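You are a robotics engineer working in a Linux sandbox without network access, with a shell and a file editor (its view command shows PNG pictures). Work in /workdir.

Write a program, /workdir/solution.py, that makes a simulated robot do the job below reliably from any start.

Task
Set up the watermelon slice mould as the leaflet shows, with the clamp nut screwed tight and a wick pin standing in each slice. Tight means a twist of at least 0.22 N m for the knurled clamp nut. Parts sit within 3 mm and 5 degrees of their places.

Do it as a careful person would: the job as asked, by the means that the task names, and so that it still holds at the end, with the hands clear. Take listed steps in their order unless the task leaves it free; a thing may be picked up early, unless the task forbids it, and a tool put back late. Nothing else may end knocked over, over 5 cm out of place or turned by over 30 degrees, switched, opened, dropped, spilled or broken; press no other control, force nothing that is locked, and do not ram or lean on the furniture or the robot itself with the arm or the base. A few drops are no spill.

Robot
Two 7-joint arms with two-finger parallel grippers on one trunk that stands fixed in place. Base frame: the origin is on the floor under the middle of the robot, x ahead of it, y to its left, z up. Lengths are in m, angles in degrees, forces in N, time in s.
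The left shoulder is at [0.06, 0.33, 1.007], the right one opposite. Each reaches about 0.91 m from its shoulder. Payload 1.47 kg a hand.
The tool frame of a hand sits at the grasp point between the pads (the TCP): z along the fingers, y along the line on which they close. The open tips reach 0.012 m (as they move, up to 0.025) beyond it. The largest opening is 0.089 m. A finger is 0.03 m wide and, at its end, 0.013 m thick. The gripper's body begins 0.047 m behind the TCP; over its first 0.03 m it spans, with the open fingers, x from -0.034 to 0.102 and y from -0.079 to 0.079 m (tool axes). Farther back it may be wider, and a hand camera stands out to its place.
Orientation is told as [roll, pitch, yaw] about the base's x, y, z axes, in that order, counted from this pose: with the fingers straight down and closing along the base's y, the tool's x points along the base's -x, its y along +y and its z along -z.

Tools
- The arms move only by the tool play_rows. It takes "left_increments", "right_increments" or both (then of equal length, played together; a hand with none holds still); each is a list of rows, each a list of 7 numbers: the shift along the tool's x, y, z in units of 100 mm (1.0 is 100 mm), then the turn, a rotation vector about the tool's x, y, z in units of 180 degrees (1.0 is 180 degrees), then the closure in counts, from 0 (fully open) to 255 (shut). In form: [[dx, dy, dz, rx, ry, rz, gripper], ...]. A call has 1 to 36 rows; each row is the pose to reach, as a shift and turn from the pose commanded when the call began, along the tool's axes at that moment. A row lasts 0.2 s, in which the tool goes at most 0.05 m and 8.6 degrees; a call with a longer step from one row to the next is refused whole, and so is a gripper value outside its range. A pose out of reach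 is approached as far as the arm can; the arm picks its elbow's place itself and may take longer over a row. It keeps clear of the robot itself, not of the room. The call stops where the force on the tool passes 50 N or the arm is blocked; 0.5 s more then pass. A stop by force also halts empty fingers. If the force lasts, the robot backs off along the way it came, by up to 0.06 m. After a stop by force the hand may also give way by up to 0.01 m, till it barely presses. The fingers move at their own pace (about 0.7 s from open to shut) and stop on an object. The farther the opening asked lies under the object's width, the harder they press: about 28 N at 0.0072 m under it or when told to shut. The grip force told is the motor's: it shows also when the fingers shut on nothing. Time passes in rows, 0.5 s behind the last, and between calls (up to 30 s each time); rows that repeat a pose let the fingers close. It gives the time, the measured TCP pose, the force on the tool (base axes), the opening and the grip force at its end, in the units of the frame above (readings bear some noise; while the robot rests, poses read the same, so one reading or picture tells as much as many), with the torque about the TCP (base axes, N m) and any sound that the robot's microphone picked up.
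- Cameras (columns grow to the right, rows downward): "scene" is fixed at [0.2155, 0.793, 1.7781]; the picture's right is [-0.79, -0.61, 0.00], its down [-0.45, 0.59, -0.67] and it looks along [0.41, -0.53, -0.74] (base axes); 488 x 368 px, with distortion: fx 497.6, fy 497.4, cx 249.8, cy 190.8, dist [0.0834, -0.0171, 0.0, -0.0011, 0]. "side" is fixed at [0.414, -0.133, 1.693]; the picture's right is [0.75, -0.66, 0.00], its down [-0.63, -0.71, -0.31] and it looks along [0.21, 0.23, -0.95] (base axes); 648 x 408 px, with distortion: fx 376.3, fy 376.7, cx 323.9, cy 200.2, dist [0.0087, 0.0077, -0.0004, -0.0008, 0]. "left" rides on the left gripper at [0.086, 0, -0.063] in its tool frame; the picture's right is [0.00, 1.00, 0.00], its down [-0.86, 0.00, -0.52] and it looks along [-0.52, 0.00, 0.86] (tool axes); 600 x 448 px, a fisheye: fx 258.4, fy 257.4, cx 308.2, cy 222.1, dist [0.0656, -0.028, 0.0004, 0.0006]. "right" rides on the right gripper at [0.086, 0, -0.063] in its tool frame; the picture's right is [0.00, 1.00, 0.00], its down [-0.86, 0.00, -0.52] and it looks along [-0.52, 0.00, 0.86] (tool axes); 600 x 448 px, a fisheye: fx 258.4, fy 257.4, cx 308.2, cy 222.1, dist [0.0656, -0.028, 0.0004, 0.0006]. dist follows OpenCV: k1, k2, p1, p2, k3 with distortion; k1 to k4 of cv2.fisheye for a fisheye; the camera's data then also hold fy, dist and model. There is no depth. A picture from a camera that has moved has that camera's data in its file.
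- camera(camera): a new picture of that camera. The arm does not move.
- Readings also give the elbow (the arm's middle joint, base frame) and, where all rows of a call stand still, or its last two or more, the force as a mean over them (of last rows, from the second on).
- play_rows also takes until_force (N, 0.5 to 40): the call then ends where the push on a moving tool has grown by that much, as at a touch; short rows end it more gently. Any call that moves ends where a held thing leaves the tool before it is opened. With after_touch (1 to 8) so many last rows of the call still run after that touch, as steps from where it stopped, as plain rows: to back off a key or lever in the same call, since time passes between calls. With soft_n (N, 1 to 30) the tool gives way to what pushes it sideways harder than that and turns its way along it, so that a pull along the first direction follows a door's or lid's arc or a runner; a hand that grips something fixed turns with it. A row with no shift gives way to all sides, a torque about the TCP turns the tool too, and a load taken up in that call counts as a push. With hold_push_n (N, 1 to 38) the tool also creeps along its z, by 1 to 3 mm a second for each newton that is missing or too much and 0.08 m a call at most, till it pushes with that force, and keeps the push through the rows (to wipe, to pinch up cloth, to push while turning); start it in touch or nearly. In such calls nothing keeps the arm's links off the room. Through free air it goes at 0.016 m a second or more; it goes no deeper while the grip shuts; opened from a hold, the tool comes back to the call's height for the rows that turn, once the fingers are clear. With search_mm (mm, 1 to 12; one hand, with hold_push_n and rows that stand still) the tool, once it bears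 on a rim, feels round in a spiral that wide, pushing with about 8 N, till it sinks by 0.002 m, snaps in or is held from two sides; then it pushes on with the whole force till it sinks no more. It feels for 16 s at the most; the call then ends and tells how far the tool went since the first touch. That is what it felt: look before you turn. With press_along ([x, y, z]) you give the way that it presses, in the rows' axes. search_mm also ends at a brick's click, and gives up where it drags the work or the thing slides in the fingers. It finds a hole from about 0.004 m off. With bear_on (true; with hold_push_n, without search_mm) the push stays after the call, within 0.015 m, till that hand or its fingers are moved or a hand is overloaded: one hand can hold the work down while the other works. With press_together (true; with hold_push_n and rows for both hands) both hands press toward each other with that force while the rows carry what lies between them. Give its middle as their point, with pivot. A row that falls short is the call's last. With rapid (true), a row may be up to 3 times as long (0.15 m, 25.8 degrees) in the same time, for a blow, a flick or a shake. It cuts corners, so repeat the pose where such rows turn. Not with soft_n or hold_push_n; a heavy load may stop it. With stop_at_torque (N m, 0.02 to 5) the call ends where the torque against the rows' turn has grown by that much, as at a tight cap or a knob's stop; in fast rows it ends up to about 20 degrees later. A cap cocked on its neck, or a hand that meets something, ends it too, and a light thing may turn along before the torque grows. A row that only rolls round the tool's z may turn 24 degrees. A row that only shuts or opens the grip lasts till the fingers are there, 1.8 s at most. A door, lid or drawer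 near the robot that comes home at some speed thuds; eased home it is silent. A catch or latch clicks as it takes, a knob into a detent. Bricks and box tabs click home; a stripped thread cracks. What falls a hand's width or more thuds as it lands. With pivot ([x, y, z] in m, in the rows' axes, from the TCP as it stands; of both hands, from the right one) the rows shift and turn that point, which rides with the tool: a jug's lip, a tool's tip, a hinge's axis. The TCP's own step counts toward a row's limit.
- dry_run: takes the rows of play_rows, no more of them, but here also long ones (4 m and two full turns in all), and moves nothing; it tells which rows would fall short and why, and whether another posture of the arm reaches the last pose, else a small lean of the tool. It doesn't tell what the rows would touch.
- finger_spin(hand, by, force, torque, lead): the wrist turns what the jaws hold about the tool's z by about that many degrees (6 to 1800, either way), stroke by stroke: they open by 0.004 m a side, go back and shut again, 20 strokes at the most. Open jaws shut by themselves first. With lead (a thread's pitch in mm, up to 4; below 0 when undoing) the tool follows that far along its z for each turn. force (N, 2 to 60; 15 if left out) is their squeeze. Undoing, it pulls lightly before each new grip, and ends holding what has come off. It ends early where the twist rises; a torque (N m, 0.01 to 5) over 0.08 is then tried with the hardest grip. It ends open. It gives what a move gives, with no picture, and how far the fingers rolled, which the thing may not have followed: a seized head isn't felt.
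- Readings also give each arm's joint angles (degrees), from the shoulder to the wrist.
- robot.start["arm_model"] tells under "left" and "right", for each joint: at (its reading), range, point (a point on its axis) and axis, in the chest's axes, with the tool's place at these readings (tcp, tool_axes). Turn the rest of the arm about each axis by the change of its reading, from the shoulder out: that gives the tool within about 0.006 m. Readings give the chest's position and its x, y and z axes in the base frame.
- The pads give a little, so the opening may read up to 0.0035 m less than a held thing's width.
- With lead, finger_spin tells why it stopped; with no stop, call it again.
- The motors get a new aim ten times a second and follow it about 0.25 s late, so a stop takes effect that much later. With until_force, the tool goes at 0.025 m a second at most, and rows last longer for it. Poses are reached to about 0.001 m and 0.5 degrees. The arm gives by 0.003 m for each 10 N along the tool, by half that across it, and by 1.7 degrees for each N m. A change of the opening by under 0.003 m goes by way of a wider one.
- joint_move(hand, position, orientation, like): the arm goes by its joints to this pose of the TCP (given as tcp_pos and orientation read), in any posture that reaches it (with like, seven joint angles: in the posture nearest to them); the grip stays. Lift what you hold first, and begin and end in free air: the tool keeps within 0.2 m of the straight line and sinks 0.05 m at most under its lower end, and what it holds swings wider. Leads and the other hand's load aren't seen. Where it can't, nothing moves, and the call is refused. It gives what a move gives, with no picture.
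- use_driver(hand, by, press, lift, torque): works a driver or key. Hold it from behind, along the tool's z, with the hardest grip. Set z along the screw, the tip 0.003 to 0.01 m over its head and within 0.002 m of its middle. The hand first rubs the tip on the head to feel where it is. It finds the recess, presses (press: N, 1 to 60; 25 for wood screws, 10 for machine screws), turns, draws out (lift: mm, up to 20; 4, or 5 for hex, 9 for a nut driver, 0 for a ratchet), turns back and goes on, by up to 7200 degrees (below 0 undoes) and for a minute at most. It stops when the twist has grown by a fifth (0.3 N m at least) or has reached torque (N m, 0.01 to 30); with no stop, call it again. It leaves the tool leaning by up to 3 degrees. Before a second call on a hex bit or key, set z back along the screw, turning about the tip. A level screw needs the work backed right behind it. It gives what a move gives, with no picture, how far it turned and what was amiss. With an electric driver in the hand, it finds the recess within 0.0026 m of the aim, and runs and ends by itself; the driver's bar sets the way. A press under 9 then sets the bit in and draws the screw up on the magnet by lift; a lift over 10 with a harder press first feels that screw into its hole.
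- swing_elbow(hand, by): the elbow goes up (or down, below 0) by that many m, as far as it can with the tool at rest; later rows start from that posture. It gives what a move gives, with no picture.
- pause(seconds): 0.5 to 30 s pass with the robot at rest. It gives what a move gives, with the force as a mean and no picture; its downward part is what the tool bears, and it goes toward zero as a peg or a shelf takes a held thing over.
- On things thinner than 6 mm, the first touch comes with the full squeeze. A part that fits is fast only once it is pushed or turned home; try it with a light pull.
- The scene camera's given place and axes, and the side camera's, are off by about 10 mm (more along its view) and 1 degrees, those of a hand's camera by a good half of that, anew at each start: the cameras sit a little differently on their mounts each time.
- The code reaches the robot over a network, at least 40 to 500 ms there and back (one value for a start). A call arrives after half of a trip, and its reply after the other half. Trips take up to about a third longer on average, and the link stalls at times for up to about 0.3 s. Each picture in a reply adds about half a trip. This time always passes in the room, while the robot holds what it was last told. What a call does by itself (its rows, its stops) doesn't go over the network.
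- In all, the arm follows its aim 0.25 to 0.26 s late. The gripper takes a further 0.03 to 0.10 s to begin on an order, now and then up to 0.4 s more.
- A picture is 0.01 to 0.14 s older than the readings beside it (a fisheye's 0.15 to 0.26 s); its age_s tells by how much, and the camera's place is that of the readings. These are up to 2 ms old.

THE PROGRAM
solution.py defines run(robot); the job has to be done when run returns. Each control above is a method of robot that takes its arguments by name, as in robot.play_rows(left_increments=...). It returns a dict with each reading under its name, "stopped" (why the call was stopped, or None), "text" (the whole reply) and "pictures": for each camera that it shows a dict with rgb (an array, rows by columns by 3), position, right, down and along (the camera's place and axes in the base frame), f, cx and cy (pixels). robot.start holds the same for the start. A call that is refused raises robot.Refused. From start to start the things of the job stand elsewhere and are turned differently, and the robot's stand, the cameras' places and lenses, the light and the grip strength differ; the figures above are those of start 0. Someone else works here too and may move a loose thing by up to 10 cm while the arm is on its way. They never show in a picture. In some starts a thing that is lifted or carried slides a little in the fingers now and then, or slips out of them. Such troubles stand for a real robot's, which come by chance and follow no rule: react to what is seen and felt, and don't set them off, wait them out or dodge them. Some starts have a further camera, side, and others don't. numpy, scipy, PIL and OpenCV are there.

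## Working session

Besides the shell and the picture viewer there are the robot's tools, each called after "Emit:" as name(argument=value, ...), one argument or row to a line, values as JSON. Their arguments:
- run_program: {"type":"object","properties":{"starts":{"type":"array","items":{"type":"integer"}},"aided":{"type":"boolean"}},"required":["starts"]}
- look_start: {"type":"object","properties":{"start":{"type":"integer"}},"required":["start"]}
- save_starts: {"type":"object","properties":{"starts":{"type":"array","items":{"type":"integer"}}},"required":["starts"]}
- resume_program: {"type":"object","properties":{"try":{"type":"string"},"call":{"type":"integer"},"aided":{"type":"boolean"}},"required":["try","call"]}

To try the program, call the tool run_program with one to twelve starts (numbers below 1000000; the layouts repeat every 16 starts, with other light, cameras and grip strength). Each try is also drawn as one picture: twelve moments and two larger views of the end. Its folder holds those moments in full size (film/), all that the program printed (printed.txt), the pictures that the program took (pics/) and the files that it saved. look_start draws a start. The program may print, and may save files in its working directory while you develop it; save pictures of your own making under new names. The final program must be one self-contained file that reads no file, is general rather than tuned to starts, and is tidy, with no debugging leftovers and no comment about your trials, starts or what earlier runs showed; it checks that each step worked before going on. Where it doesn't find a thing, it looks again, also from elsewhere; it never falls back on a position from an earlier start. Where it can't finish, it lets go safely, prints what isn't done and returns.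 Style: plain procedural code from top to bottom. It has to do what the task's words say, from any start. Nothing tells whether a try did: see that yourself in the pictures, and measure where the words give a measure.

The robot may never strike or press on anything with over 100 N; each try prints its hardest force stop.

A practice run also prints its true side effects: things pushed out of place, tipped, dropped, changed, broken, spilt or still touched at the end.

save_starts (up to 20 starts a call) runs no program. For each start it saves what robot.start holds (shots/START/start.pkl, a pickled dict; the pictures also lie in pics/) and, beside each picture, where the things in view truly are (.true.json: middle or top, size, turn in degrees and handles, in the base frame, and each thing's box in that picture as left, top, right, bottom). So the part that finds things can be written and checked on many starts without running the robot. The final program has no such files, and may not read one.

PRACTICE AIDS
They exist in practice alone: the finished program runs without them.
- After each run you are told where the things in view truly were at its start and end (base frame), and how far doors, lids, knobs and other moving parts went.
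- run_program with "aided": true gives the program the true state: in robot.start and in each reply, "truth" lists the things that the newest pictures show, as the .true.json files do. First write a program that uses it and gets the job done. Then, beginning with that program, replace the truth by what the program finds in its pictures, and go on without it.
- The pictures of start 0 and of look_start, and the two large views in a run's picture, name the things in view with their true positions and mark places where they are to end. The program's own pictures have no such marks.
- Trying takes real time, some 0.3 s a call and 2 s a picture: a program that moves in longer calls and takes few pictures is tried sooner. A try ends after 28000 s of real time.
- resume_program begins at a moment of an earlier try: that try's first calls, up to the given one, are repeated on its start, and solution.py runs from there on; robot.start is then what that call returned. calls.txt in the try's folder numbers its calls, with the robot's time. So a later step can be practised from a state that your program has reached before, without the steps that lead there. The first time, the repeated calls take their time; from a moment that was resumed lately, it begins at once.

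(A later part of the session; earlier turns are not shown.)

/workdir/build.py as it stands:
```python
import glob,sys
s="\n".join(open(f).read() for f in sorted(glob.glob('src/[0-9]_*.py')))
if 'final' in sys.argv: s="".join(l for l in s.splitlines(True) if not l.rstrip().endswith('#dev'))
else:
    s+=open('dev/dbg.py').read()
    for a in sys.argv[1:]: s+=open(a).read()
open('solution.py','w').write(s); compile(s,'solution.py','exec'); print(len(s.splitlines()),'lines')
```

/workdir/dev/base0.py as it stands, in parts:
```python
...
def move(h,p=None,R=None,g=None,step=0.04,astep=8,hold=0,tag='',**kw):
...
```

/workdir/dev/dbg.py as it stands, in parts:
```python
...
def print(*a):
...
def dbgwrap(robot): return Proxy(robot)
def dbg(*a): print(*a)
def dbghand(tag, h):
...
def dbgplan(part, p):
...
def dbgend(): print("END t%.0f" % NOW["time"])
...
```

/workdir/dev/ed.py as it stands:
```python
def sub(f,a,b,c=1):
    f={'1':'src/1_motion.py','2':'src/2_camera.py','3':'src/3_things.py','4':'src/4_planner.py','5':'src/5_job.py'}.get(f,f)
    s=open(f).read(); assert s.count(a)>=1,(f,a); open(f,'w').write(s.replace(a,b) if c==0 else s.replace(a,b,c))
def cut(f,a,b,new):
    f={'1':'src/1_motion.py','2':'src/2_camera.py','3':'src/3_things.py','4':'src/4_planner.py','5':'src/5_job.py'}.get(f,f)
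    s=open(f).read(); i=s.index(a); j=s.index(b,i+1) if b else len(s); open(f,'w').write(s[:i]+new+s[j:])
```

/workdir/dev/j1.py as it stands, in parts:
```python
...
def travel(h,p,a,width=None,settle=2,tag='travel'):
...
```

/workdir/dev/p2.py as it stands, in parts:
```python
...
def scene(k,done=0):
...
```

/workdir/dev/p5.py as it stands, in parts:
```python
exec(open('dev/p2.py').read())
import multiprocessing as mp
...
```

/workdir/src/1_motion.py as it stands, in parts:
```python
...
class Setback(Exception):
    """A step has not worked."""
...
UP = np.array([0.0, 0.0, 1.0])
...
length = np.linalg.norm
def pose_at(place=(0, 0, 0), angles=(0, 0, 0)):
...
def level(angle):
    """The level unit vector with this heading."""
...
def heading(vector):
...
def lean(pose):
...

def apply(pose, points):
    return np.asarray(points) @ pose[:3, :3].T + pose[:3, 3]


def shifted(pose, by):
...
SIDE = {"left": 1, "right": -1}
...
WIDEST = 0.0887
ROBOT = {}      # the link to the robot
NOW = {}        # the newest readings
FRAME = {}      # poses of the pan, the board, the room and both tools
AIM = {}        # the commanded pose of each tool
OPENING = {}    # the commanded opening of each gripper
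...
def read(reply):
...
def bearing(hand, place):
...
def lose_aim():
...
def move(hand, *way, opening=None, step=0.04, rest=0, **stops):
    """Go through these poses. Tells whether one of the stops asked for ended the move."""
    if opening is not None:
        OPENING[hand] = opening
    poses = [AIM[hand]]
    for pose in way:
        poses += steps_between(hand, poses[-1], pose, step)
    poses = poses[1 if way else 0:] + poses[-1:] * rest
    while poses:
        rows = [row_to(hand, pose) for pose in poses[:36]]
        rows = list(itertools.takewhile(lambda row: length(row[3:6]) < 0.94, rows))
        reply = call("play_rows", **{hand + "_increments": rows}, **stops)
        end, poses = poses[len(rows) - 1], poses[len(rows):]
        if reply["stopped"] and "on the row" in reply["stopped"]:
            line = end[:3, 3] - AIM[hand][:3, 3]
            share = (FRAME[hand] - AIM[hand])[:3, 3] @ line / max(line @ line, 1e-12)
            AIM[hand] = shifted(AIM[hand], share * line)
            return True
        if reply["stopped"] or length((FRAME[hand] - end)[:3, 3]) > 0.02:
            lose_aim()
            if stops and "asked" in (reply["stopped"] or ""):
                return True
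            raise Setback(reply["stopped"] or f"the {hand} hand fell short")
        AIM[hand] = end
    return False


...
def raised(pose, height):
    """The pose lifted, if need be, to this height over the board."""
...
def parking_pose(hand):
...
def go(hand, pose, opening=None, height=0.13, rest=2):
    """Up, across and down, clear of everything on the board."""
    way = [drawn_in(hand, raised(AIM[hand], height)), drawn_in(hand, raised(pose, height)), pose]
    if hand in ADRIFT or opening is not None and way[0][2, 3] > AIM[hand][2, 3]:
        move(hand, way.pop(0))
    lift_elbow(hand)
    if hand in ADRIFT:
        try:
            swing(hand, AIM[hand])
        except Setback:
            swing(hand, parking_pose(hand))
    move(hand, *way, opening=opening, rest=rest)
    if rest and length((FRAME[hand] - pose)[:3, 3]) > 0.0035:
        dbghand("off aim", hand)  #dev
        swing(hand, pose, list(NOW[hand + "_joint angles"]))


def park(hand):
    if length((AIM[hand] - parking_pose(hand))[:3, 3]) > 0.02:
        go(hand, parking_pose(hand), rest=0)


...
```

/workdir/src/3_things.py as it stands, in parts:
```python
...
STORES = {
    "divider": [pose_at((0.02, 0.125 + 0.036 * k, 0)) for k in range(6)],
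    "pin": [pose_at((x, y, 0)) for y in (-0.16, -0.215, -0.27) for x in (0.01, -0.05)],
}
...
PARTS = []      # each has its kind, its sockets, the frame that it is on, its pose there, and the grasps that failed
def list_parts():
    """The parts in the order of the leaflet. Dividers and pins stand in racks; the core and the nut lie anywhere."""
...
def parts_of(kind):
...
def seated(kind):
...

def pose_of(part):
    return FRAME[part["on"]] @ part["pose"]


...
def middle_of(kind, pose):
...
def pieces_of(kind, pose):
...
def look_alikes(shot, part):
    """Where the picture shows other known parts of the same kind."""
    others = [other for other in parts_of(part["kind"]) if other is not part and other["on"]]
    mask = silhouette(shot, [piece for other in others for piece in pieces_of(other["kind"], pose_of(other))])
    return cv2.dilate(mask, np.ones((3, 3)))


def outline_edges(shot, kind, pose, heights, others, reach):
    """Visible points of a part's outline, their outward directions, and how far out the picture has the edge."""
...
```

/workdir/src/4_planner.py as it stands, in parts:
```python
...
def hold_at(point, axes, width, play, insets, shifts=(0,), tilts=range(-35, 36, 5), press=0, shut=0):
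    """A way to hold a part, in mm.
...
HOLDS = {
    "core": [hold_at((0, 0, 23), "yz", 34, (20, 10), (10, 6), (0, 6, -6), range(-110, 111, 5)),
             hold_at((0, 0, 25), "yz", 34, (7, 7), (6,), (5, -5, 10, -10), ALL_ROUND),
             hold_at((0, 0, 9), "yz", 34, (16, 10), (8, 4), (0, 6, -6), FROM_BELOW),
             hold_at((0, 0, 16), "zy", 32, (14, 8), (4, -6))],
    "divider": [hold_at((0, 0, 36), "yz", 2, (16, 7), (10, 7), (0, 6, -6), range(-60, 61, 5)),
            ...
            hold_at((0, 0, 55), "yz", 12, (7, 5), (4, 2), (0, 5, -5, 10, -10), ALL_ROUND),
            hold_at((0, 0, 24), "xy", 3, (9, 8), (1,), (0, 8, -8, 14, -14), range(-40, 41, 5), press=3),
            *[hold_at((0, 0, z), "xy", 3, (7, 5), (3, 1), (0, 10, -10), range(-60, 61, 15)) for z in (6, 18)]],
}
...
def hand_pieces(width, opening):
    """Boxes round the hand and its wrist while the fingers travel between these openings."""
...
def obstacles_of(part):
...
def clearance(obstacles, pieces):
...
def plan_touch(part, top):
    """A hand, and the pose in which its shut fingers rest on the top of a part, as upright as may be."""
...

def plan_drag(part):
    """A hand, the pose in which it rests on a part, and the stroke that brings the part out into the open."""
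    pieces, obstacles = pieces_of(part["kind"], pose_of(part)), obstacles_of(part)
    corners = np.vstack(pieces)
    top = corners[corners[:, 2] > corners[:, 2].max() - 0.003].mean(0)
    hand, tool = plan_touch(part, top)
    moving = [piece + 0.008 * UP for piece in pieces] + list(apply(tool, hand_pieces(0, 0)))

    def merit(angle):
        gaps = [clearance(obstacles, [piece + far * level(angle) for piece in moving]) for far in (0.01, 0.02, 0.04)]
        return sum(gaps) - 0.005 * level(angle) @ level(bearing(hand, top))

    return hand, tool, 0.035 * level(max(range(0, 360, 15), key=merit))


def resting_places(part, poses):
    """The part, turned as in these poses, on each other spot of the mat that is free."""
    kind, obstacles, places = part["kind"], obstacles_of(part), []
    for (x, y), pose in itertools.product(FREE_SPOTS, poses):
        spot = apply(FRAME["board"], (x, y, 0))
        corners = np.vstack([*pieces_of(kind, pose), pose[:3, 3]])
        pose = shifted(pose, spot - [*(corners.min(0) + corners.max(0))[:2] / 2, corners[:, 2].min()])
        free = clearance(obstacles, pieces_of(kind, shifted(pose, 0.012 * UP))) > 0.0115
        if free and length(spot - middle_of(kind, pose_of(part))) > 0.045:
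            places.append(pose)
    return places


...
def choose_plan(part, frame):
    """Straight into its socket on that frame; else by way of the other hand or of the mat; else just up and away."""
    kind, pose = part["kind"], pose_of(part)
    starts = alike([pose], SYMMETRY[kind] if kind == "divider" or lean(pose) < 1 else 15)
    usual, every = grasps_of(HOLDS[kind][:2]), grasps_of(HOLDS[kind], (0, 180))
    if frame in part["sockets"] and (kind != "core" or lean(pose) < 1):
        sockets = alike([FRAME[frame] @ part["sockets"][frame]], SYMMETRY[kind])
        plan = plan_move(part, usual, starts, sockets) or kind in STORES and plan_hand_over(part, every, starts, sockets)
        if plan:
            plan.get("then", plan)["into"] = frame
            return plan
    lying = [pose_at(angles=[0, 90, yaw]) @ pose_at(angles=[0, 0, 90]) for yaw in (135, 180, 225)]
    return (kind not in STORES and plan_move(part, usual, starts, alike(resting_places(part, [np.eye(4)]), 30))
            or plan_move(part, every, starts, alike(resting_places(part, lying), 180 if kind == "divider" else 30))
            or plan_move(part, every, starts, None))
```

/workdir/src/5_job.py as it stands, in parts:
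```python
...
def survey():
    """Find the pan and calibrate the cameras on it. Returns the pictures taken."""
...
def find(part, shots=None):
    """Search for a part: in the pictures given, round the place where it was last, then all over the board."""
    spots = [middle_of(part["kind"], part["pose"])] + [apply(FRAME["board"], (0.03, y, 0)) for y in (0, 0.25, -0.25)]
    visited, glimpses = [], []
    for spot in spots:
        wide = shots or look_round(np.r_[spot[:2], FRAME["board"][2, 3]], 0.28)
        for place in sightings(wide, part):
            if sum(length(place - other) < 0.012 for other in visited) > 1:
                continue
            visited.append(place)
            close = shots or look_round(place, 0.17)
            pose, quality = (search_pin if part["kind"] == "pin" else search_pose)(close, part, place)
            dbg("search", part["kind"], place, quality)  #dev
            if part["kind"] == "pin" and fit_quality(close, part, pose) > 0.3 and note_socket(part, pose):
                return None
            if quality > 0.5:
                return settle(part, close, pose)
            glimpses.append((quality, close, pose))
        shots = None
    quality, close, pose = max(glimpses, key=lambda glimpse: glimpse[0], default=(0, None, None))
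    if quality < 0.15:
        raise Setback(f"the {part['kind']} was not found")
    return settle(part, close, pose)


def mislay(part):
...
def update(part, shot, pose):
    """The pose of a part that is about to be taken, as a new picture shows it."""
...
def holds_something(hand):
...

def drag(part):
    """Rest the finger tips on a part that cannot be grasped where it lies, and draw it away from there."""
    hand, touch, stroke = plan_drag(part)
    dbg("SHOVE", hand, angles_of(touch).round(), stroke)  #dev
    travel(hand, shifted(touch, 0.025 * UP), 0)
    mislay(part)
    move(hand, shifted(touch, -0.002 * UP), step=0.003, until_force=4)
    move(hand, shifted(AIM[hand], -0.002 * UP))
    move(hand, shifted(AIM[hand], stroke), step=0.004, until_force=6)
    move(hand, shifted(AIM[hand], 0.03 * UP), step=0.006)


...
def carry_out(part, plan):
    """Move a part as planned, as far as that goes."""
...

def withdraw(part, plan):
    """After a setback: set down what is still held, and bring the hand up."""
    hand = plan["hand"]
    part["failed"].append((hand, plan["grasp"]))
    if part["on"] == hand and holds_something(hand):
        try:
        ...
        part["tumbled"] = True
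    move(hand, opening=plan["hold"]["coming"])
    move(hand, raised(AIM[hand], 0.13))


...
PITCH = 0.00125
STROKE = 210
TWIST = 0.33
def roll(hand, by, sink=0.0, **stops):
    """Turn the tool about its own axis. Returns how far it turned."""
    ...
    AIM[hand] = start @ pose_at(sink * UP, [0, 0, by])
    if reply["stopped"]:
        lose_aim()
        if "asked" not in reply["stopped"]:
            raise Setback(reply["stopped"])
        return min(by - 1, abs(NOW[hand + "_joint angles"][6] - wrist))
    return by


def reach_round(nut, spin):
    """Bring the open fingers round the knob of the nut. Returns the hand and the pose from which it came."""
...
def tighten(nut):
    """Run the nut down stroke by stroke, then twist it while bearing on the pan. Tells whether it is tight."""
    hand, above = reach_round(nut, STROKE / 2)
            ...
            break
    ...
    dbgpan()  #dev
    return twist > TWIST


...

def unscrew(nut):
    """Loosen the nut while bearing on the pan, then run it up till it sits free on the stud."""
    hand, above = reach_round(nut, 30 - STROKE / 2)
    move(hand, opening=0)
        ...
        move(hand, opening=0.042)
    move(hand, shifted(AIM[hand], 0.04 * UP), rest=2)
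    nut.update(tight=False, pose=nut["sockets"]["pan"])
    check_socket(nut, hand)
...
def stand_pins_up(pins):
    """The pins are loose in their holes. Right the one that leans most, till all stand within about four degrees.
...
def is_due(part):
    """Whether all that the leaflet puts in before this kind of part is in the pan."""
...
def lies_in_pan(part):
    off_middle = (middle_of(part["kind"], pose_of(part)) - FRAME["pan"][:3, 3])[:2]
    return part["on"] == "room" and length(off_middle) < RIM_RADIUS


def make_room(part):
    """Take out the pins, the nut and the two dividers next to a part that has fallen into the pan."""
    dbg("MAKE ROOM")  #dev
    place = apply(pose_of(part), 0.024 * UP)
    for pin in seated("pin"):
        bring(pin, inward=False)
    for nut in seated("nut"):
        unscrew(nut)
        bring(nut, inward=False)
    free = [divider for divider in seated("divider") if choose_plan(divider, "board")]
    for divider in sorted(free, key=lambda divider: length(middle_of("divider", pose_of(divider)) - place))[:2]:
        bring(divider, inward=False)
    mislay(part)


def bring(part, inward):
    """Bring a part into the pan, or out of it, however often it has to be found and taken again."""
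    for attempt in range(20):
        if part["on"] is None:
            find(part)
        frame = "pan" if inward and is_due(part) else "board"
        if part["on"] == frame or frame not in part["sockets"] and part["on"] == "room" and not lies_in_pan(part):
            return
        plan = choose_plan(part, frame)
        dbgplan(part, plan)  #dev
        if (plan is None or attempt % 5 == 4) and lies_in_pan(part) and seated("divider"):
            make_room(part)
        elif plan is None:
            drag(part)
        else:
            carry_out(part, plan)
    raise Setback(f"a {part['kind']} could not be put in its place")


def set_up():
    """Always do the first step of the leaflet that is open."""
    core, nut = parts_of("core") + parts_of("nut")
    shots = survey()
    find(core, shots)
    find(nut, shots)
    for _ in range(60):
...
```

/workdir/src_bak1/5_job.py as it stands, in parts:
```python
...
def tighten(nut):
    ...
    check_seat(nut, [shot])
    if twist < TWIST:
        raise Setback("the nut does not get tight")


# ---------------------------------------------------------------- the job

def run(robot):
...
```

View /workdir/v/a.png

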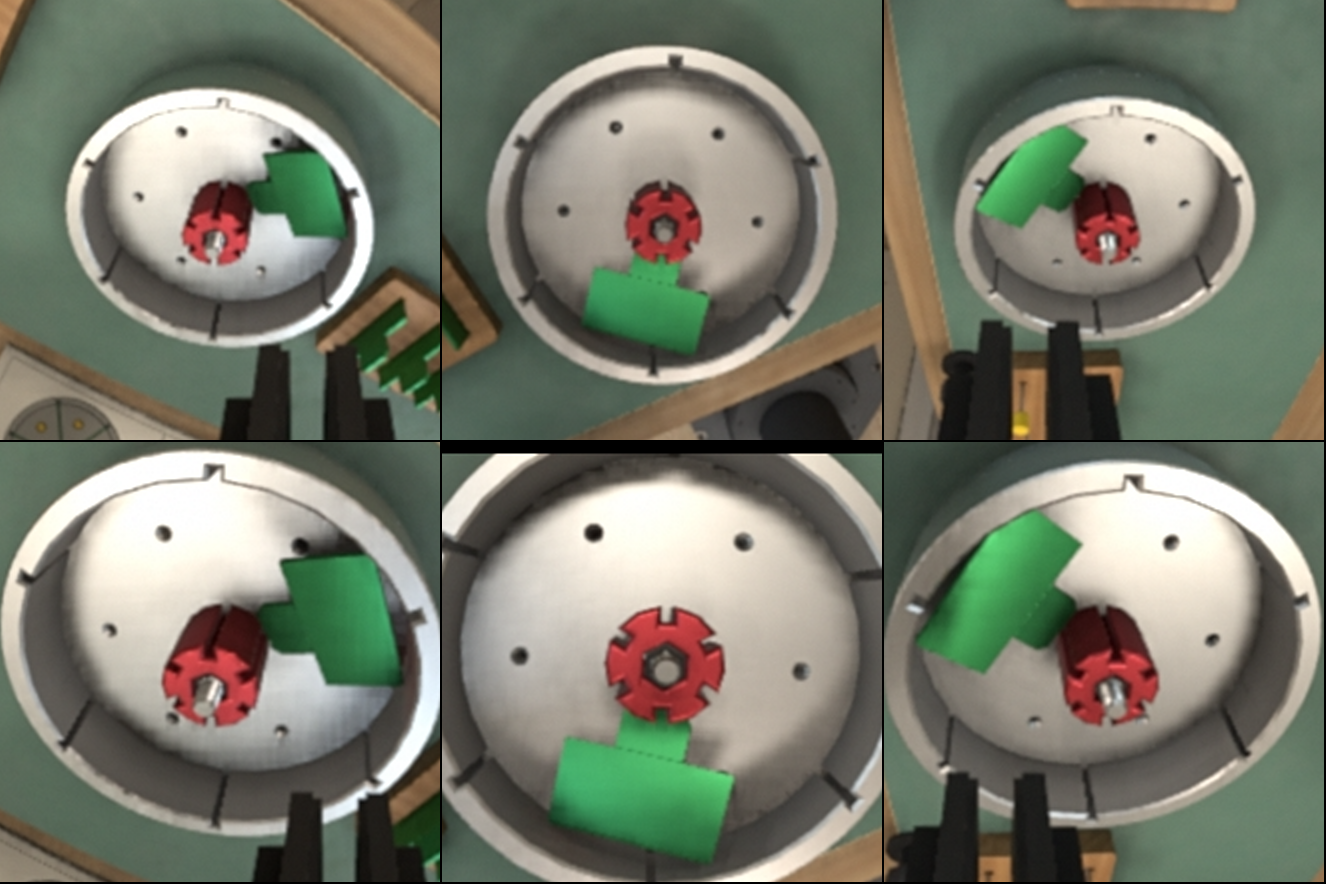

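```bash
cd /workdir; grep -E "^search|^  pin |^PLAN pin|in socket" runs/033_start620/dbg.txt | cut -c1-70 | awk '/^PLAN/{print; next} /^search/{printf "%s %s %s %.2f | ", $3,$4,$5,$NF}' | cut -c1-330 | head -16; grep -h "^search" runs/033_start62[1-7]/dbg.txt runs/032*/dbg.txt | awk '{printf "%s %.2f; ", substr($2,1,1), $NF}' | fold -w 200; grep -h "in socket" runs/033*/dbg.txt
```

```text
[ 0.7771 -0.0607 0.88 | [ 0.5392 -0.1795 0.85 | PLAN pin 8 c214 t453 left seat hold [ 0.  0. 55.] [  0.  10. 150.] [  
[0.69 0.0564 0.7727] 0.67 | PLAN pin 8 c242 t515 left mat hold [0. 0. 6.] [  14.  -21. -155.] [ 0.
[0.69 0.0559 0.7737] 0.59 | PLAN pin 8 c266 t583 NONE [[0.104, 0.668, 0.737, 0.65], [-0.093, 0.744
[0.5698 0.2994 0.7591] 0.90 | [0.6758 0.0403 0.7602] 1.11 | PLAN pin 8 c394 t925 NONE [[0.022, 0.886, 0.464, 0.651], [-0.042, 0.46
[0.6756 0.0412 0.7608] 1.04 | PLAN pin 8 c434 t1038 left mat hold [ 0.  0. 24.] [  0.   4. 119.] [ 0
[0.674 0.0419 0.7607] 1.08 | PLAN pin 8 c473 t1136 left mat hold [ 0.  0. 24.] [  0.   4. 118.] [ 0
[0.6732 0.0403 0.7617] 1.05 | PLAN pin 8 c498 t1198 left mat hold [ 0.  0. 24.] [ -0.  -4. -64.] [ -
[0.6729 0.0404 0.761 0.78 | PLAN pin 8 c524 t1260 left mat hold [ 0.  0. 24.] [  0.   3. 114.] [ 0
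[0.6722 0.0408 0.761 0.95 | PLAN pin 8 c549 t1322 left mat hold [ 0.  0. 24.] [ -0.   1. -66.] [ -
[ 0.6431 -0.1258 0.48 | [0.8711 0.2682 0.8117] 0.09 | [ 0.6351 -0.1918 0.42 | [ 0.5911 -0.1838 0.40 | [ 0.5911 -0.1798 0.33 | [ 0.5911 -0.1398 0.41 | PLAN pin 8 c638 t1553 right over hold [ 0.  0. 24.] [ -0. -17.  83.] -
PLAN pin 8 c643 t1572 right over hold [ 0.  0. 18.] [ -0. -22.  83.] -
[ 0.6351 -0.191 0.42 | [ 0.5911 -0.1798 0.36 | [ 0.6431 -0.1258 0.43 | [0.8711 0.2682 0.8117] 0.09 | [ 0.6351 -0.1911 0.43 | [ 0.5911 -0.1838 0.41 | [ 0.6511 -0.1278 0.53 | PLAN pin 8 c734 t1804 right over hold [ 0.  0. 24.] [-0. -9. 83.] - [-
[ 0.5911 -0.1798 0.38 | [ 0.6351 -0.1878 0.46 | [ 0.6351 -0.1878 0.44 | [ 0.6471 -0.1278 0.50 | PLAN pin 8 c781 t1918 right over hold [ 0.  0. 24.] [-0. 28. 87.] - [-
[ 0.6351 -0.1898 0.43 | [ 0.5951 -0.1918 0.36 | [ 0.6471 -0.1278 0.49 | [ 0.6451 -0.1238 0.53 | PLAN pin 8 c835 t2053 right over hold [ 0.  0. 24.] [-0. -9. 81.] - [-
[ 0.6351 -0.1911 0.42 | [ 0.5791 -0.0878 0.34 | [ 0.5911 -0.1398 0.37 | [ 0.6471 -0.1278 0.53 | PLAN pin 8 c882 t2172 right over hold [ 0.  0. 24.] [-0.  7. 88.] - [ 
[ 0.6351 -0.1891 0.45 | [ 0.5951 -0.1378 0.38 | [ 0.5911 -0.1798 0.33 | [ 0.6391 -0.1278 0.51 | PLAN pin 8 c930 t2289 right over hold [0. 0. 6.] [  15.  -49. -103.] -
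c 0.90; n 0.93; d 0.82; d 0.93; d 0.93; d 0.91; d 0.91; n 0.73; n 0.65; n 0.55; n 0.61; p 0.58; c 0.91; n 0.90; c 0.74; p 0.52; c 0.88; n 0.09; n 0.85; n 0.51; n 0.66; p 1.21; p 1.21; p 1.27; c 0.90; 
n 0.94; d 0.90; d 0.92; d 0.90; d 0.91; d 0.91; p 1.03; c 0.91; n 0.90; d 0.17; d 0.90; d 0.91; d 0.89; d 0.89; d 0.90; d 0.88; d 0.90; d 0.89; d 0.91; d 0.90; d 0.90; d 0.90; d 0.90; d 0.90; d 0.90; 
d 0.90; d 0.91; d 0.89; d 0.90; c 0.91; n 0.88; c 0.77; p 1.23; c 0.89; n 0.91; d 0.81; d 0.91; d 0.90; d 0.89; d 0.90; c 0.91; n 0.90; c 0.91; n 0.88; c 0.86; n 0.83; d 0.93; c 0.90; n 0.94; c 0.87; 
n 0.86; n 0.87; c 0.90; n 0.90; c 0.90; n 0.92; c 0.88; n 0.07; n 0.81; c 0.89; n 0.91; c 0.90; n 0.89; c 0.90; n 0.88; c 0.79; c 0.91; n 0.88;   in socket board [-1.8423 -2.9951 -1.0643]
  in socket board [ 1.1125  0.289  -0.8014]
```

```bash
cd /workdir; cat > /tmp/e2.py <<'EOF'
exec(open('dev/ed.py').read())
sub('1','''def apply(pose, points):''','''def apart(pose, other):
    """How far two poses differ, in place or else at 0.1 m from it."""
    return max(length((pose - other)[:3, 3]), 0.07 * length((pose - other)[:3, :3]))


def apply(pose, points):''')
sub('1','length((FRAME[hand] - end)[:3, 3]) > 0.02','apart(FRAME[hand], end) > 0.02')
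sub('1','length((FRAME[hand] - pose)[:3, 3]) > 0.0035','apart(FRAME[hand], pose) > 0.0035')
sub('1','length((AIM[hand] - parking_pose(hand))[:3, 3]) > 0.02','apart(AIM[hand], parking_pose(hand)) > 0.02')
sub('3','''    """Where the picture shows other known parts of the same kind."""''','''    """Where the picture shows other known parts of the same kind. Pins may lean out of their places."""''')
sub('3','''    return cv2.dilate(mask, np.ones((3, 3)))


def outline_edges''','''    return cv2.dilate(mask, cv2.getStructuringElement(cv2.MORPH_ELLIPSE, (13, 13) if part["kind"] == "pin" else (3, 3)))


def outline_edges''')
sub('4','''            hold_at((0, 0, 24), "xy", 3, (9, 8), (1,), (0, 8, -8, 14, -14), range(-40, 41, 5), press=3),
''','''            *[hold_at((0, 0, z), "xy", 3, (9, 8), (1,), (0, 7, -7), range(-40, 41, 5), press=3) for z in (23, 12)],
''')
cut('4','def plan_drag(','def resting_places(','''def plan_drag(part, attempt):
    """A hand, the pose in which it rests on a part, and a stroke that brings the part out into the open.

    Each attempt favours another direction.
    """
    pieces, obstacles = pieces_of(part["kind"], pose_of(part)), obstacles_of(part)
    corners = np.vstack(pieces)
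    top = corners[corners[:, 2] > corners[:, 2].max() - 0.003].mean(0)
    hand, tool = plan_touch(part, 0.3 * top + 0.7 * pieces[0].mean(0))
    moving = [piece + 0.008 * UP for piece in pieces] + list(apply(tool, hand_pieces(0, 0)))

    def merit(angle):
        gaps = [clearance(obstacles, [piece + far * level(angle) for piece in moving]) for far in (0.01, 0.02, 0.04)]
        return sum(gaps) - 0.005 * level(angle) @ level(bearing(hand, top) + 137 * attempt)

    return hand, tool, 0.035 * level(max(range(0, 360, 15), key=merit))


''')
sub('5','''def drag(part):''','''def drag(part, attempt):''')
sub('5','plan_drag(part)','plan_drag(part, attempt)')
sub('5','''    travel(hand, shifted(touch, 0.025 * UP), 0)
    mislay(part)
    move(hand, shifted(touch, -0.002 * UP), step=0.003, until_force=4)''','''    travel(hand, shifted(touch, 0.035 * UP), 0)
    mislay(part)
    move(hand, shifted(touch, -0.003 * UP), step=0.003, until_force=4)''')
sub('5','''    move(hand, opening=plan["hold"]["coming"])
    move(hand, raised(AIM[hand], 0.13))
''','''    clear_away(hand)
''')
sub('5','''def withdraw(part, plan):''','''def clear_away(hand):
    """Let go of anything that the fingers have caught, and bring the hand up."""
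    if holds_something(hand):
        move(hand, opening=min(WIDEST, NOW[hand + "_grip_width"] + 0.006))
    move(hand, raised(AIM[hand], 0.13))


def withdraw(part, plan):''')
sub('5','''twist it while bearing on the pan. Tells whether it is tight."""''','''twist it while bearing on the pan."""''')
cut('5','''    return twist > TWIST
''','def unscrew(','''    if twist < TWIST:
        raise Setback("the nut does not get tight")
    nut["tight"] = True


''')
cut('5','''    hand, above = reach_round(nut, 30 - STROKE / 2)''','''    move(hand, shifted(AIM[hand], 0.04 * UP), rest=2)''','''    hand, _ = reach_round(nut, -STROKE / 2)
    nut["tight"] = False
    move(hand, opening=0)
    move(hand, shifted(AIM[hand], -0.005 * UP), rest=3)
    roll(hand, -30, stop_at_torque=1)
    move(hand, shifted(AIM[hand], 0.005 * UP), opening=0.042)
    roll(hand, 30)
    for _ in range(12):
        move(hand, opening=0)
        roll(hand, -STROKE, -PITCH * STROKE / 360, stop_at_torque=1)
        dbghand("undone", hand)  #dev
        move(hand, opening=0.042)
        roll(hand, STROKE)
''')
sub('5','''nut.update(tight=False, pose=nut["sockets"]["pan"])''','''nut["pose"] = nut["sockets"]["pan"]''')
sub('5','''    if reply["stopped"]:
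        lose_aim()
        if "asked" not in reply["stopped"]:
            raise Setback(reply["stopped"])
''','''    if reply["stopped"] or apart(FRAME[hand], AIM[hand]) > 0.02:
        lose_aim()
        if "asked" not in (reply["stopped"] or ""):
            raise Setback(reply["stopped"] or f"the {hand} hand fell short")
''')
cut('5','def make_room(',None,'''def make_room(part):
    """Take the mould apart round a part that has fallen into it: pins, nut, the two nearest dividers, or else the core.

    Tells whether anything could be taken out.
    """
    dbg("MAKE ROOM")  #dev
    place, before = apply(pose_of(part), 0.024 * UP), sum(other["on"] == "pan" for other in PARTS)
    for pin in seated("pin"):
        bring(pin, inward=False)
    for nut in seated("nut"):
        unscrew(nut)
        bring(nut, inward=False)
    nearest = sorted(seated("divider") or seated("core"), key=lambda other: length(pose_of(other)[:3, 3] - place))
    for other in itertools.islice((other for other in nearest if choose_plan(other, "board")), 2):
        bring(other, inward=False)
    return sum(other["on"] == "pan" for other in PARTS) < before


def bring(part, inward):
    """Bring a part into the pan, or out of it, however often it has to be found and taken again."""
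    for attempt in range(15):
        if part["on"] is None:
            find(part)
        frame = "pan" if inward and is_due(part) else "board"
        if part["on"] == frame or frame not in part["sockets"] and part["on"] == "room" and not lies_in_pan(part):
            return
        plan = choose_plan(part, frame)
        dbgplan(part, plan)  #dev
        if (plan is None or attempt % 5 == 4) and lies_in_pan(part) and make_room(part):
            mislay(part)
        elif plan is None:
            drag(part, attempt)
        else:
            carry_out(part, plan)
    raise Setback(f"a {part['kind']} could not be put in its place")


def next_step():
    """Do the first step of the leaflet that is still open. Tells whether all is done."""
    nut, = parts_of("nut")
    waiting = [part for part in PARTS if part["on"] != "pan"]
    if nut["on"] == "pan" and not nut["tight"]:
        tighten(nut)
    elif waiting:
        bring(min(waiting, key=lambda part: not (part["on"] and lies_in_pan(part))), inward=True)
    else:
        return stand_pins_up(parts_of("pin"))
    return False


def set_up():
    shots = survey()
    for part in parts_of("core") + parts_of("nut"):
        find(part, shots)
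    setbacks = 0
    for _ in range(60):
        try:
            if next_step():
                return
        except Setback as setback:
            setbacks += 1
            if setbacks > 3:
                raise
            print("Trying again:", setback)
            for hand in SIDE:
                clear_away(hand)
    raise Setback("parts keep leaving their places")


def open_steps():
    done = {"seating the core": seated("core"), "slotting the dividers": len(seated("divider")) == 6,
            "tightening the nut": parts_of("nut")[0]["tight"], "standing the wick pins": False}
    return [step for step in done if not done[step]]


def run(robot):
    robot = dbgwrap(robot)  #dev
    ROBOT["link"], FRAME["room"] = robot, np.eye(4)
    PARTS[:] = list_parts()
    read(robot.start)
    try:
        set_up()
        print("The mould is set up.")
    except Setback as setback:
        print(f"Stopped, since {setback}. Not done: {', '.join(open_steps())}.")
    for hand in SIDE if "pan" in FRAME else ():
        try:
            clear_away(hand)
            park(hand)
        except Setback as setback:
            print(f"The {hand} hand is not parked: {setback}")
    dbgend()  #dev
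''')
EOF
python3 /tmp/e2.py && python3 build.py dev/x7.py; python3 - <<'EOF'
import pickle,glob,numpy as np
exec(open('/workdir/dev/o2.py').read())
E=[]
for f in sorted(glob.glob('runs/032_*/log.pkl'))[:5]:
    L=pickle.load(open(f,'rb'))
    for n,d in L[1:]:
        S=pickle.loads(d['state']); F,A,AD=S[3],S[5],S[7]
        for h in A:
            if h not in AD: E.append(0.07*length((F[h]-A[h])[:3,:3])*1000)
print(np.percentile(E,[50,90,99,99.9,100]))
EOF
```

```text
1796 lines
[0.3937 0.9132 1.9247 2.3976 2.6321]
```

```bash
cd /workdir; cat > /tmp/e3.py <<'EOF'
exec(open('dev/ed.py').read())
sub('5','''    ROBOT["link"], FRAME["room"] = robot, np.eye(4)
''','''    ROBOT["link"] = robot
''')
sub('1','''FRAME = {}      # poses of the pan, the board, the room and both tools
''','''FRAME = {"room": np.eye(4)}     # and, once known, the poses of the pan, the board and both tools
''')
sub('3','''def pose_of(part):
    return FRAME[part["on"]] @ part["pose"]''','''def pose_of(part):
    """Where a part is. One that is on no frame has been mislaid; this is where it was last."""
    return FRAME[part["on"] or "room"] @ part["pose"]''')
sub('5','''return part["on"] == "room" and length(off_middle)''','''return part["on"] in ("room", None) and length(off_middle)''')
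sub('5','''bring(min(waiting, key=lambda part: not (part["on"] and lies_in_pan(part))), inward=True)''','''bring(max(waiting, key=lies_in_pan), inward=True)''')
sub('5','''    """Do the first step of the leaflet that is still open. Tells whether all is done."""''','''    """Do the first open step of the leaflet, unless a part lies loose in the pan. Tells whether all is done."""''')
sub('5','middle_of(part["kind"], part["pose"])] + [apply','middle_of(part["kind"], pose_of(part))] + [apply')
EOF
python3 /tmp/e3.py; cat > dev/x8.py <<'EOF'

# ---- force the core to be turned over and back
def set_up():
    shots = survey()
    for part in parts_of("core") + parts_of("nut"): find(part, shots)
    PARTS[0]["shine"]=1
    bring(PARTS[0], True)
    ROBOT["link"].camera(camera="scene"); print("RESULT", [(t["centre"],t["tilt"]) for t in DEV["truth"] if "core" in t["name"]])
EOF
python3 build.py dev/x8.py
```

```text
1790 lines
```

Emit:
run_program(
  starts=[642,651,650,655],
  aided=true,
)

```text
start 642: the program ran to its end; ended at 293 s after 109 calls; force stops 0; side effects: none; picture: runs/034_start642/film.png
truly, at the start (base frame, m): grooved mould core middle [0.673, 0.364, 0.747], turned 0.0 degrees; mould divider middle [0.705, 0.285, 0.763], turned 0.0 degrees; mould divider middle [0.705, 0.249, 0.763], turned 0.0 degrees; mould divider middle [0.705, 0.213, 0.763], turned 0.0 degrees; mould divider middle [0.705, 0.177, 0.763], turned 0.0 degrees; mould divider middle [0.705, 0.141, 0.763], turned 0.0 degrees; mould divider middle [0.705, 0.105, 0.763], turned 0.0 degrees; wick pin middle [0.634, -0.181, 0.769], turned 0.0 degrees; wick pin middle [0.636, -0.236, 0.769], turned 0.0 degrees; wick pin middle [0.635, -0.289, 0.769],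 turned 0.0 degrees; wick pin middle [0.695, -0.179, 0.769], turned 0.0 degrees; wick pin middle [0.695, -0.234, 0.769], turned 0.0 degrees; wick pin middle [0.694, -0.29, 0.769], turned 0.0 degrees; knurled clamp nut middle [0.853, 0.194, 0.758], turned 31.0 degrees; slice mould pan middle [0.685, -0.02, 0.768], turned -90.0 degrees
truly, at the end (base frame, m): grooved mould core middle [0.685, -0.02, 0.77], turned -90.0 degrees; mould divider middle [0.705, 0.285, 0.763], turned 0.0 degrees; mould divider middle [0.705, 0.249, 0.763], turned 0.0 degrees; mould divider middle [0.705, 0.213, 0.763], turned 0.0 degrees; mould divider middle [0.705, 0.177, 0.763], turned 0.0 degrees; mould divider middle [0.705, 0.141, 0.763], turned 0.0 degrees; mould divider middle [0.705, 0.105, 0.763], turned 0.0 degrees; wick pin middle [0.634, -0.181, 0.769], turned 0.0 degrees; wick pin middle [0.636, -0.236, 0.769], turned 0.0 degrees; wick pin middle [0.635, -0.289, 0.769], turned 0.0 degrees; wick pin middle [0.695, -0.179, 0.769], turned 0.0 degrees; wick pin middle [0.695, -0.234, 0.769], turned 0.0 degrees; wick pin middle [0.694, -0.29, 0.769], turned 0.0 degrees; knurled clamp nut middle [0.853, 0.194, 0.758], turned 31.0 degrees

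start 651: the program ran to its end; ended at 310 s after 121 calls; force stops 0; side effects: none; picture: runs/034_start651/film.png
truly, at the start (base frame, m): grooved mould core middle [0.677, 0.305, 0.755], turned -18.0 degrees; mould divider middle [0.755, 0.385, 0.763], turned 0.0 degrees; mould divider middle [0.755, 0.349, 0.763], turned 0.0 degrees; mould divider middle [0.755, 0.313, 0.763], turned 0.0 degrees; mould divider middle [0.755, 0.277, 0.763], turned 0.0 degrees; mould divider middle [0.755, 0.241, 0.763], turned 0.0 degrees; mould divider middle [0.755, 0.205, 0.763], turned 0.0 degrees; wick pin middle [0.684, -0.081, 0.769], turned 0.0 degrees; wick pin middle [0.686, -0.136, 0.769], turned 0.0 degrees; wick pin middle [0.685, -0.189, 0.769], turned 0.0 degrees; wick pin middle [0.745, -0.079, 0.769], turned 0.0 degrees; wick pin middle [0.745, -0.134, 0.769], turned 0.0 degrees; wick pin middle [0.744, -0.19, 0.769], turned 0.0 degrees; knurled clamp nut middle [0.859, 0.178, 0.758], turned 153.0 degrees; slice mould pan middle [0.735, 0.08, 0.768], turned -90.0 degrees
truly, at the end (base frame, m): grooved mould core middle [0.735, 0.08, 0.77], turned -30.0 degrees; mould divider middle [0.755, 0.385, 0.763], turned 0.0 degrees; mould divider middle [0.755, 0.349, 0.763], turned 0.0 degrees; mould divider middle [0.755, 0.313, 0.763], turned 0.0 degrees; mould divider middle [0.755, 0.277, 0.763], turned 0.0 degrees; mould divider middle [0.755, 0.241, 0.763], turned 0.0 degrees; mould divider middle [0.755, 0.205, 0.763], turned 0.0 degrees; wick pin middle [0.684, -0.081, 0.769], turned 0.0 degrees; wick pin middle [0.686, -0.136, 0.769], turned 0.0 degrees; wick pin middle [0.685, -0.189, 0.769], turned 0.0 degrees; wick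 pin middle [0.745, -0.079, 0.769], turned 0.0 degrees; wick pin middle [0.745, -0.134, 0.769], turned 0.0 degrees; wick pin middle [0.744, -0.19, 0.769], turned 0.0 degrees; knurled clamp nut middle [0.859, 0.178, 0.758], turned 153.0 degrees

start 650: the program ran to its end; ended at 424 s after 186 calls; force stops 0; side effects: none; picture: runs/034_start650/film.png
truly, at the start (base frame, m): grooved mould core middle [0.753, -0.024, 0.755], turned 86.0 degrees; mould divider middle [0.655, 0.235, 0.763], turned 0.0 degrees; mould divider middle [0.655, 0.199, 0.763], turned 0.0 degrees; mould divider middle [0.655, 0.163, 0.763], turned 0.0 degrees; mould divider middle [0.655, 0.127, 0.763], turned 0.0 degrees; mould divider middle [0.655, 0.091, 0.763], turned 0.0 degrees; mould divider middle [0.655, 0.055, 0.763], turned 0.0 degrees; wick pin middle [0.584, -0.231, 0.769], turned 0.0 degrees; wick pin middle [0.586, -0.286, 0.769], turned 0.0 degrees; wick pin middle [0.585, -0.339, 0.769], turned 0.0 degrees; wick pin middle [0.645, -0.229, 0.769], turned 0.0 degrees; wick pin middle [0.645, -0.284, 0.769], turned 0.0 degrees; wick pin middle [0.644, -0.34, 0.769], turned 0.0 degrees; knurled clamp nut middle [0.54, -0.319, 0.758], turned 151.0 degrees; slice mould pan middle [0.635, -0.07, 0.768], turned -90.0 degrees; mould board middle [0.685, -0.07, 0.743], turned -90.0 degrees
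truly, at the end (base frame, m): grooved mould core middle [0.635, -0.07, 0.77], turned 90.0 degrees; mould divider middle [0.655, 0.235, 0.763], turned 0.0 degrees; mould divider middle [0.655, 0.199, 0.763], turned 0.0 degrees; mould divider middle [0.655, 0.163, 0.763], turned 0.0 degrees; mould divider middle [0.655, 0.127, 0.763], turned 0.0 degrees; mould divider middle [0.655, 0.091, 0.763], turned 0.0 degrees; mould divider middle [0.655, 0.055, 0.763], turned 0.0 degrees; wick pin middle [0.584, -0.231, 0.769], turned 0.0 degrees; wick pin middle [0.586, -0.286, 0.769], turned 0.0 degrees; wick pin middle [0.585, -0.339, 0.769], turned 0.0 degrees; wick pin middle [0.645, -0.229, 0.769], turned 0.0 degrees; wick pin middle [0.645, -0.284, 0.769], turned 0.0 degrees; wick pin middle [0.644, -0.34, 0.769], turned 0.0 degrees; knurled clamp nut middle [0.54, -0.319, 0.758], turned 151.0 degrees

start 655: the program ran to its end; ended at 220 s after 85 calls; force stops 0; side effects: none; picture: runs/034_start655/film.png
truly, at the start (base frame, m): grooved mould core middle [0.807, -0.064, 0.755], turned -60.0 degrees; mould divider middle [0.705, 0.435, 0.763], turned 0.0 degrees; mould divider middle [0.705, 0.399, 0.763], turned 0.0 degrees; mould divider middle [0.705, 0.363, 0.763], turned 0.0 degrees; mould divider middle [0.705, 0.327, 0.763], turned 0.0 degrees; mould divider middle [0.705, 0.291, 0.763], turned 0.0 degrees; mould divider middle [0.705, 0.255, 0.763], turned 0.0 degrees; wick pin middle [0.634, -0.031, 0.769], turned 0.0 degrees; wick pin middle [0.636, -0.086, 0.769], turned 0.0 degrees; wick pin middle [0.635, -0.139, 0.769], turned 0.0 degrees; wick pin middle [0.695, -0.029, 0.769], turned 0.0 degrees; wick pin middle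 [0.695, -0.084, 0.769], turned 0.0 degrees; wick pin middle [0.694, -0.14, 0.769], turned 0.0 degrees; knurled clamp nut middle [0.686, -0.192, 0.758], turned -117.0 degrees
truly, at the end (base frame, m): grooved mould core middle [0.685, 0.13, 0.77], turned -90.0 degrees; mould divider middle [0.705, 0.435, 0.763], turned 0.0 degrees; mould divider middle [0.705, 0.399, 0.763], turned 0.0 degrees; mould divider middle [0.705, 0.363, 0.763], turned 0.0 degrees; mould divider middle [0.705, 0.327, 0.763], turned 0.0 degrees; mould divider middle [0.705, 0.291, 0.763], turned 0.0 degrees; mould divider middle [0.705, 0.255, 0.763], turned 0.0 degrees; wick pin middle [0.634, -0.031, 0.769], turned 0.0 degrees; wick pin middle [0.636, -0.086, 0.769], turned 0.0 degrees; wick pin middle [0.635, -0.139, 0.769], turned 0.0 degrees; wick pin middle [0.695, -0.029, 0.769], turned 0.0 degrees; wick pin middle [0.695, -0.084, 0.769], turned 0.0 degrees; wick pin middle [0.694, -0.14, 0.769], turned 0.0 degrees; knurled clamp nut middle [0.686, -0.192, 0.758], turned -117.0 degrees
```

```bash
cd /workdir; for r in runs/034_*; do echo "== $r"; grep -E "^(PLAN|RESULT|Trying|  shine|   found core|SHOVE|Stop)" $r/dbg.txt | sed -E 's/  +/ /g; s/\[ /[/g' | cut -c1-165; done
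```

```text
== runs/034_start642
 found core true-est [0.5 0.2 -0.6] dyaw 21.8 tilt 90 est 88.1
PLAN core 0 c30 t72 left mat hold [0. 0. 25.] [-5. 58. 86.] [0. -30. 60.] [-10. 19.] [0.672 0.348 0.747] lean 88 (array([0.62 , 0.2 , 0.739]), 0)
 found core true-est [0.3 -0.5 0. ] dyaw -7.9 tilt 0 est 0.0
PLAN core 0 c57 t168 left seat hold [0. 0. 23.] [0. 10. 173.] [0. 10. 150.] [0. 15.] [0.621 0.201 0.739] lean 0 
 shine 0.11007874
PLAN core 0 c62 t182 left mat hold [0. 0. 9.] [-0. 10. 165.] - [0. 17.] [0.621 0.2 0.771] lean 180 
 found core true-est [-0.1 0.2 0. ] dyaw -4.4 tilt 0 est 0.0
PLAN core 0 c89 t252 left seat hold [0. 0. 23.] [0. 10. 169.] [0. 10. 150.] [0. 15.] [0.62 0.1 0.739] lean 0 
 shine 0.12424275
RESULT [([0.685, -0.02, 0.77], 0)]
== runs/034_start650
 found core true-est [-0.2 0. 0. ] dyaw 21.2 tilt 0 est 0.0
PLAN core 0 c30 t60 right seat hold [0. 0. 23.] [0. 20. -175.] [0. 20. -150.] [0. 15.] [0.753 -0.024 0.739] lean 0 
PLAN core 0 c35 t100 right seat hold [0. 0. 23.] [0. 20. -154.] [0. 20. -150.] [0. 15.] [0.753 -0.024 0.739] lean 0 
 shine 0.16686821
PLAN core 0 c41 t109 right mat hold [0. 0. 9.] [-0. 20. -154.] - [0. 17.] [0.753 -0.024 0.771] lean 180 
 found core true-est [-0.1 0.1 0. ] dyaw 1.6 tilt 0 est 0.0
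PLAN core 0 c67 t168 right seat hold [0. 0. 23.] [0. 10. 178.] [0. 10. -150.] [0. 15.] [0.736 -0.27 0.739] lean 0 
 shine 0.11252687
PLAN core 0 c73 t181 right mat hold [0. 0. 9.] [-0. 10. -180.] - [0. 17.] [0.736 -0.27 0.771] lean 180 
 found core true-est [-0.2 0.3 0. ] dyaw 23.4 tilt 0 est 0.0
PLAN core 0 c101 t246 right seat hold [0. 0. 23.] [0. 10. -173.] [0. 10. -150.] [0. 15.] [0.573 0.051 0.739] lean 0 
PLAN core 0 c105 t259 right seat hold [0. 0. 23.] [0. 10. -150.] [0. 10. -150.] [0. 15.] [0.574 0.051 0.739] lean 0 
Trying again: the core is not where it was
 found core true-est [0.1 0.3 0. ] dyaw 23.3 tilt 0 est 0.0
PLAN core 0 c128 t304 left seat hold [0. 0. 23.] [0. 10. 127.] [0. 10. 150.] [0. 15.] [0.562 0.023 0.739] lean 0 
PLAN core 0 c131 t313 left seat hold [0. 0. 23.] [0. 10. 150.] [0. 10. 150.] [0. 15.] [0.562 0.022 0.739] lean 0 
 shine 0.07812957
PLAN core 0 c136 t319 left mat hold [0. 0. 9.] [-0. 10. 150.] - [0. 17.] [0.562 0.022 0.771] lean 180 
 found core true-est [-0.2 -0.5 0. ] dyaw 26.9 tilt 0 est 0.0
PLAN core 0 c163 t385 left seat hold [0. 0. 23.] [0. 10. -172.] [0. 10. 150.] [0. 15.] [0.572 0.05 0.739] lean 0 
PLAN core 0 c166 t394 left seat hold [0. 0. 23.] [0. 10. 155.] [0. 10. 150.] [0. 15.] [0.572 0.05 0.739] lean 0 
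 shine 0.099488355
RESULT [([0.635, -0.07, 0.77], 0)]
== runs/034_start651
 found core true-est [0.3 -0.9 0.3] dyaw -14.1 tilt 0 est 0.0
PLAN core 0 c29 t70 left seat hold [0. 0. 23.] [0. 10. 176.] [0. 10. 150.] [0. 15.] [0.677 0.306 0.739] lean 0 
PLAN core 0 c32 t108 left seat hold [0. 0. 23.] [0. 10. 163.] [0. 10. 150.] [0. 15.] [0.678 0.305 0.739] lean 0 
 shine 0.13251363
PLAN core 0 c37 t116 left mat hold [0. 0. 9.] [-0. 10. 177.] - [0. 17.] [0.678 0.304 0.771] lean 180 
 found core true-est [0.4 0.1 0.3] dyaw -13.7 tilt 0 est 0.0
PLAN core 0 c64 t182 left seat hold [0. 0. 23.] [0. 10. 174.] [0. 10. 150.] [0. 15.] [0.671 0.2 0.739] lean 0 
PLAN core 0 c67 t192 left seat hold [0. 0. 23.] [0. 10. 159.] [0. 10. 150.] [0. 15.] [0.671 0.2 0.739] lean 0 
 shine 0.11047668
PLAN core 0 c72 t200 left mat hold [0. 0. 9.] [-0. 10. 174.] - [0. 17.] [0.671 0.199 0.771] lean 180 
 found core true-est [-0.2 0.2 0.3] dyaw -15.1 tilt 0 est 0.0
PLAN core 0 c98 t264 left seat hold [0. 0. 23.] [0. 10. 175.] [0. 10. 150.] [0. 15.] [0.671 0.3 0.739] lean 0 
PLAN core 0 c101 t274 left seat hold [0. 0. 23.] [0. 10. 160.] [0. 10. 150.] [0. 15.] [0.672 0.3 0.739] lean 0 
 shine 0.112253845
RESULT [([0.735, 0.08, 0.77], 0)]
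== runs/034_start655
 found core true-est [0.1 -0.2 0.2] dyaw 4.2 tilt 0 est 0.0
PLAN core 0 c29 t68 right seat hold [0. 0. 23.] [0. 30. 176.] [0. 30. -150.] [-6. 15.] [0.807 -0.064 0.739] lean 0 
 shine 0.08262541
PLAN core 0 c35 t111 right mat hold [0. 0. 9.] [-0. 30. -165.] - [-0. 17.] [0.807 -0.064 0.771] lean 180 
 found core true-est [-0.2 0.2 0.2] dyaw -4.7 tilt 0 est 0.0
PLAN core 0 c64 t181 left seat hold [0. 0. 23.] [0. 10. -174.] [0. 10. 150.] [0. 15.] [0.62 0.251 0.739] lean 0 
 shine 0.14330524
RESULT [([0.685, 0.13, 0.77], 0)]
```

```bash
cd /workdir; cat > /tmp/e4.py <<'EOF'
exec(open('dev/ed.py').read())
sub('4','''    lying = [pose_at(angles=[0, 90, yaw]) @ pose_at(angles=[0, 0, 90]) for yaw in (135, 180, 225)]
''','''    lying = [pose_at(angles=[0, 90, yaw]) @ pose_at(angles=[0, 0, 90])
             for yaw in ((135, 180, 225) if kind in STORES else (90, 135, 180, 225, 270))]
''')
EOF
python3 /tmp/e4.py; cat > dev/p6.py <<'EOF'
exec(open('dev/p2.py').read())
import multiprocessing as mp
def chain(a):
    k,i=a; scene(k,0 if i==0 else 7); p=PARTS[i]; H=0.032 if i==0 else 0.038; t=time.time()
    p['pose']=p['pose']@pose_at(H*UP,[180,0,0]); out=[]
    for n in range(6):
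        plan=choose_plan(p,'pan')
        if plan is None: out.append('NONE'); break
        if 'into' in plan: out.append('IN'); break
        if plan['end'] is None: out.append('away'); break
        out.append('%s%d:%d/%d'%(plan['hand'][0],[h is plan['hold'] for h in HOLDS[p['kind']]].index(True),lean(plan['end']),heading(plan['end'][:,2]))); p['pose']=plan['end']
    return k,p['kind'],' '.join(out),round(time.time()-t)
with mp.Pool(2) as P:
    for r in P.imap(chain,[(k,i) for k in (2,11,10,15,13,1) for i in (0,7)]): print(*r,flush=True)
EOF
OMP_NUM_THREADS=1 timeout 560 python3 dev/p6.py
```

```text
2 core l2:89/-90 r1:89/180 r1:89/180 r1:0/0 IN 29
2 nut l2:89/-90 IN 11
11 core l2:89/-90 l1:89/180 l1:89/180 r1:0/0 IN 25
11 nut l2:89/-90 IN 8
10 core l2:89/-90 r1:89/-135 l1:0/0 IN 23
10 nut l2:89/-90 IN 12
15 core away 8
15 nut l2:89/-90 IN 11
13 core r2:89/89 l1:89/180 l1:89/180 l1:89/180 l1:89/180 l1:89/180 34
13 nut r2:89/89 IN 8
1 core l2:89/-90 l3:89/-90 r0:0/0 IN 21
1 nut l2:89/180 IN 15
```

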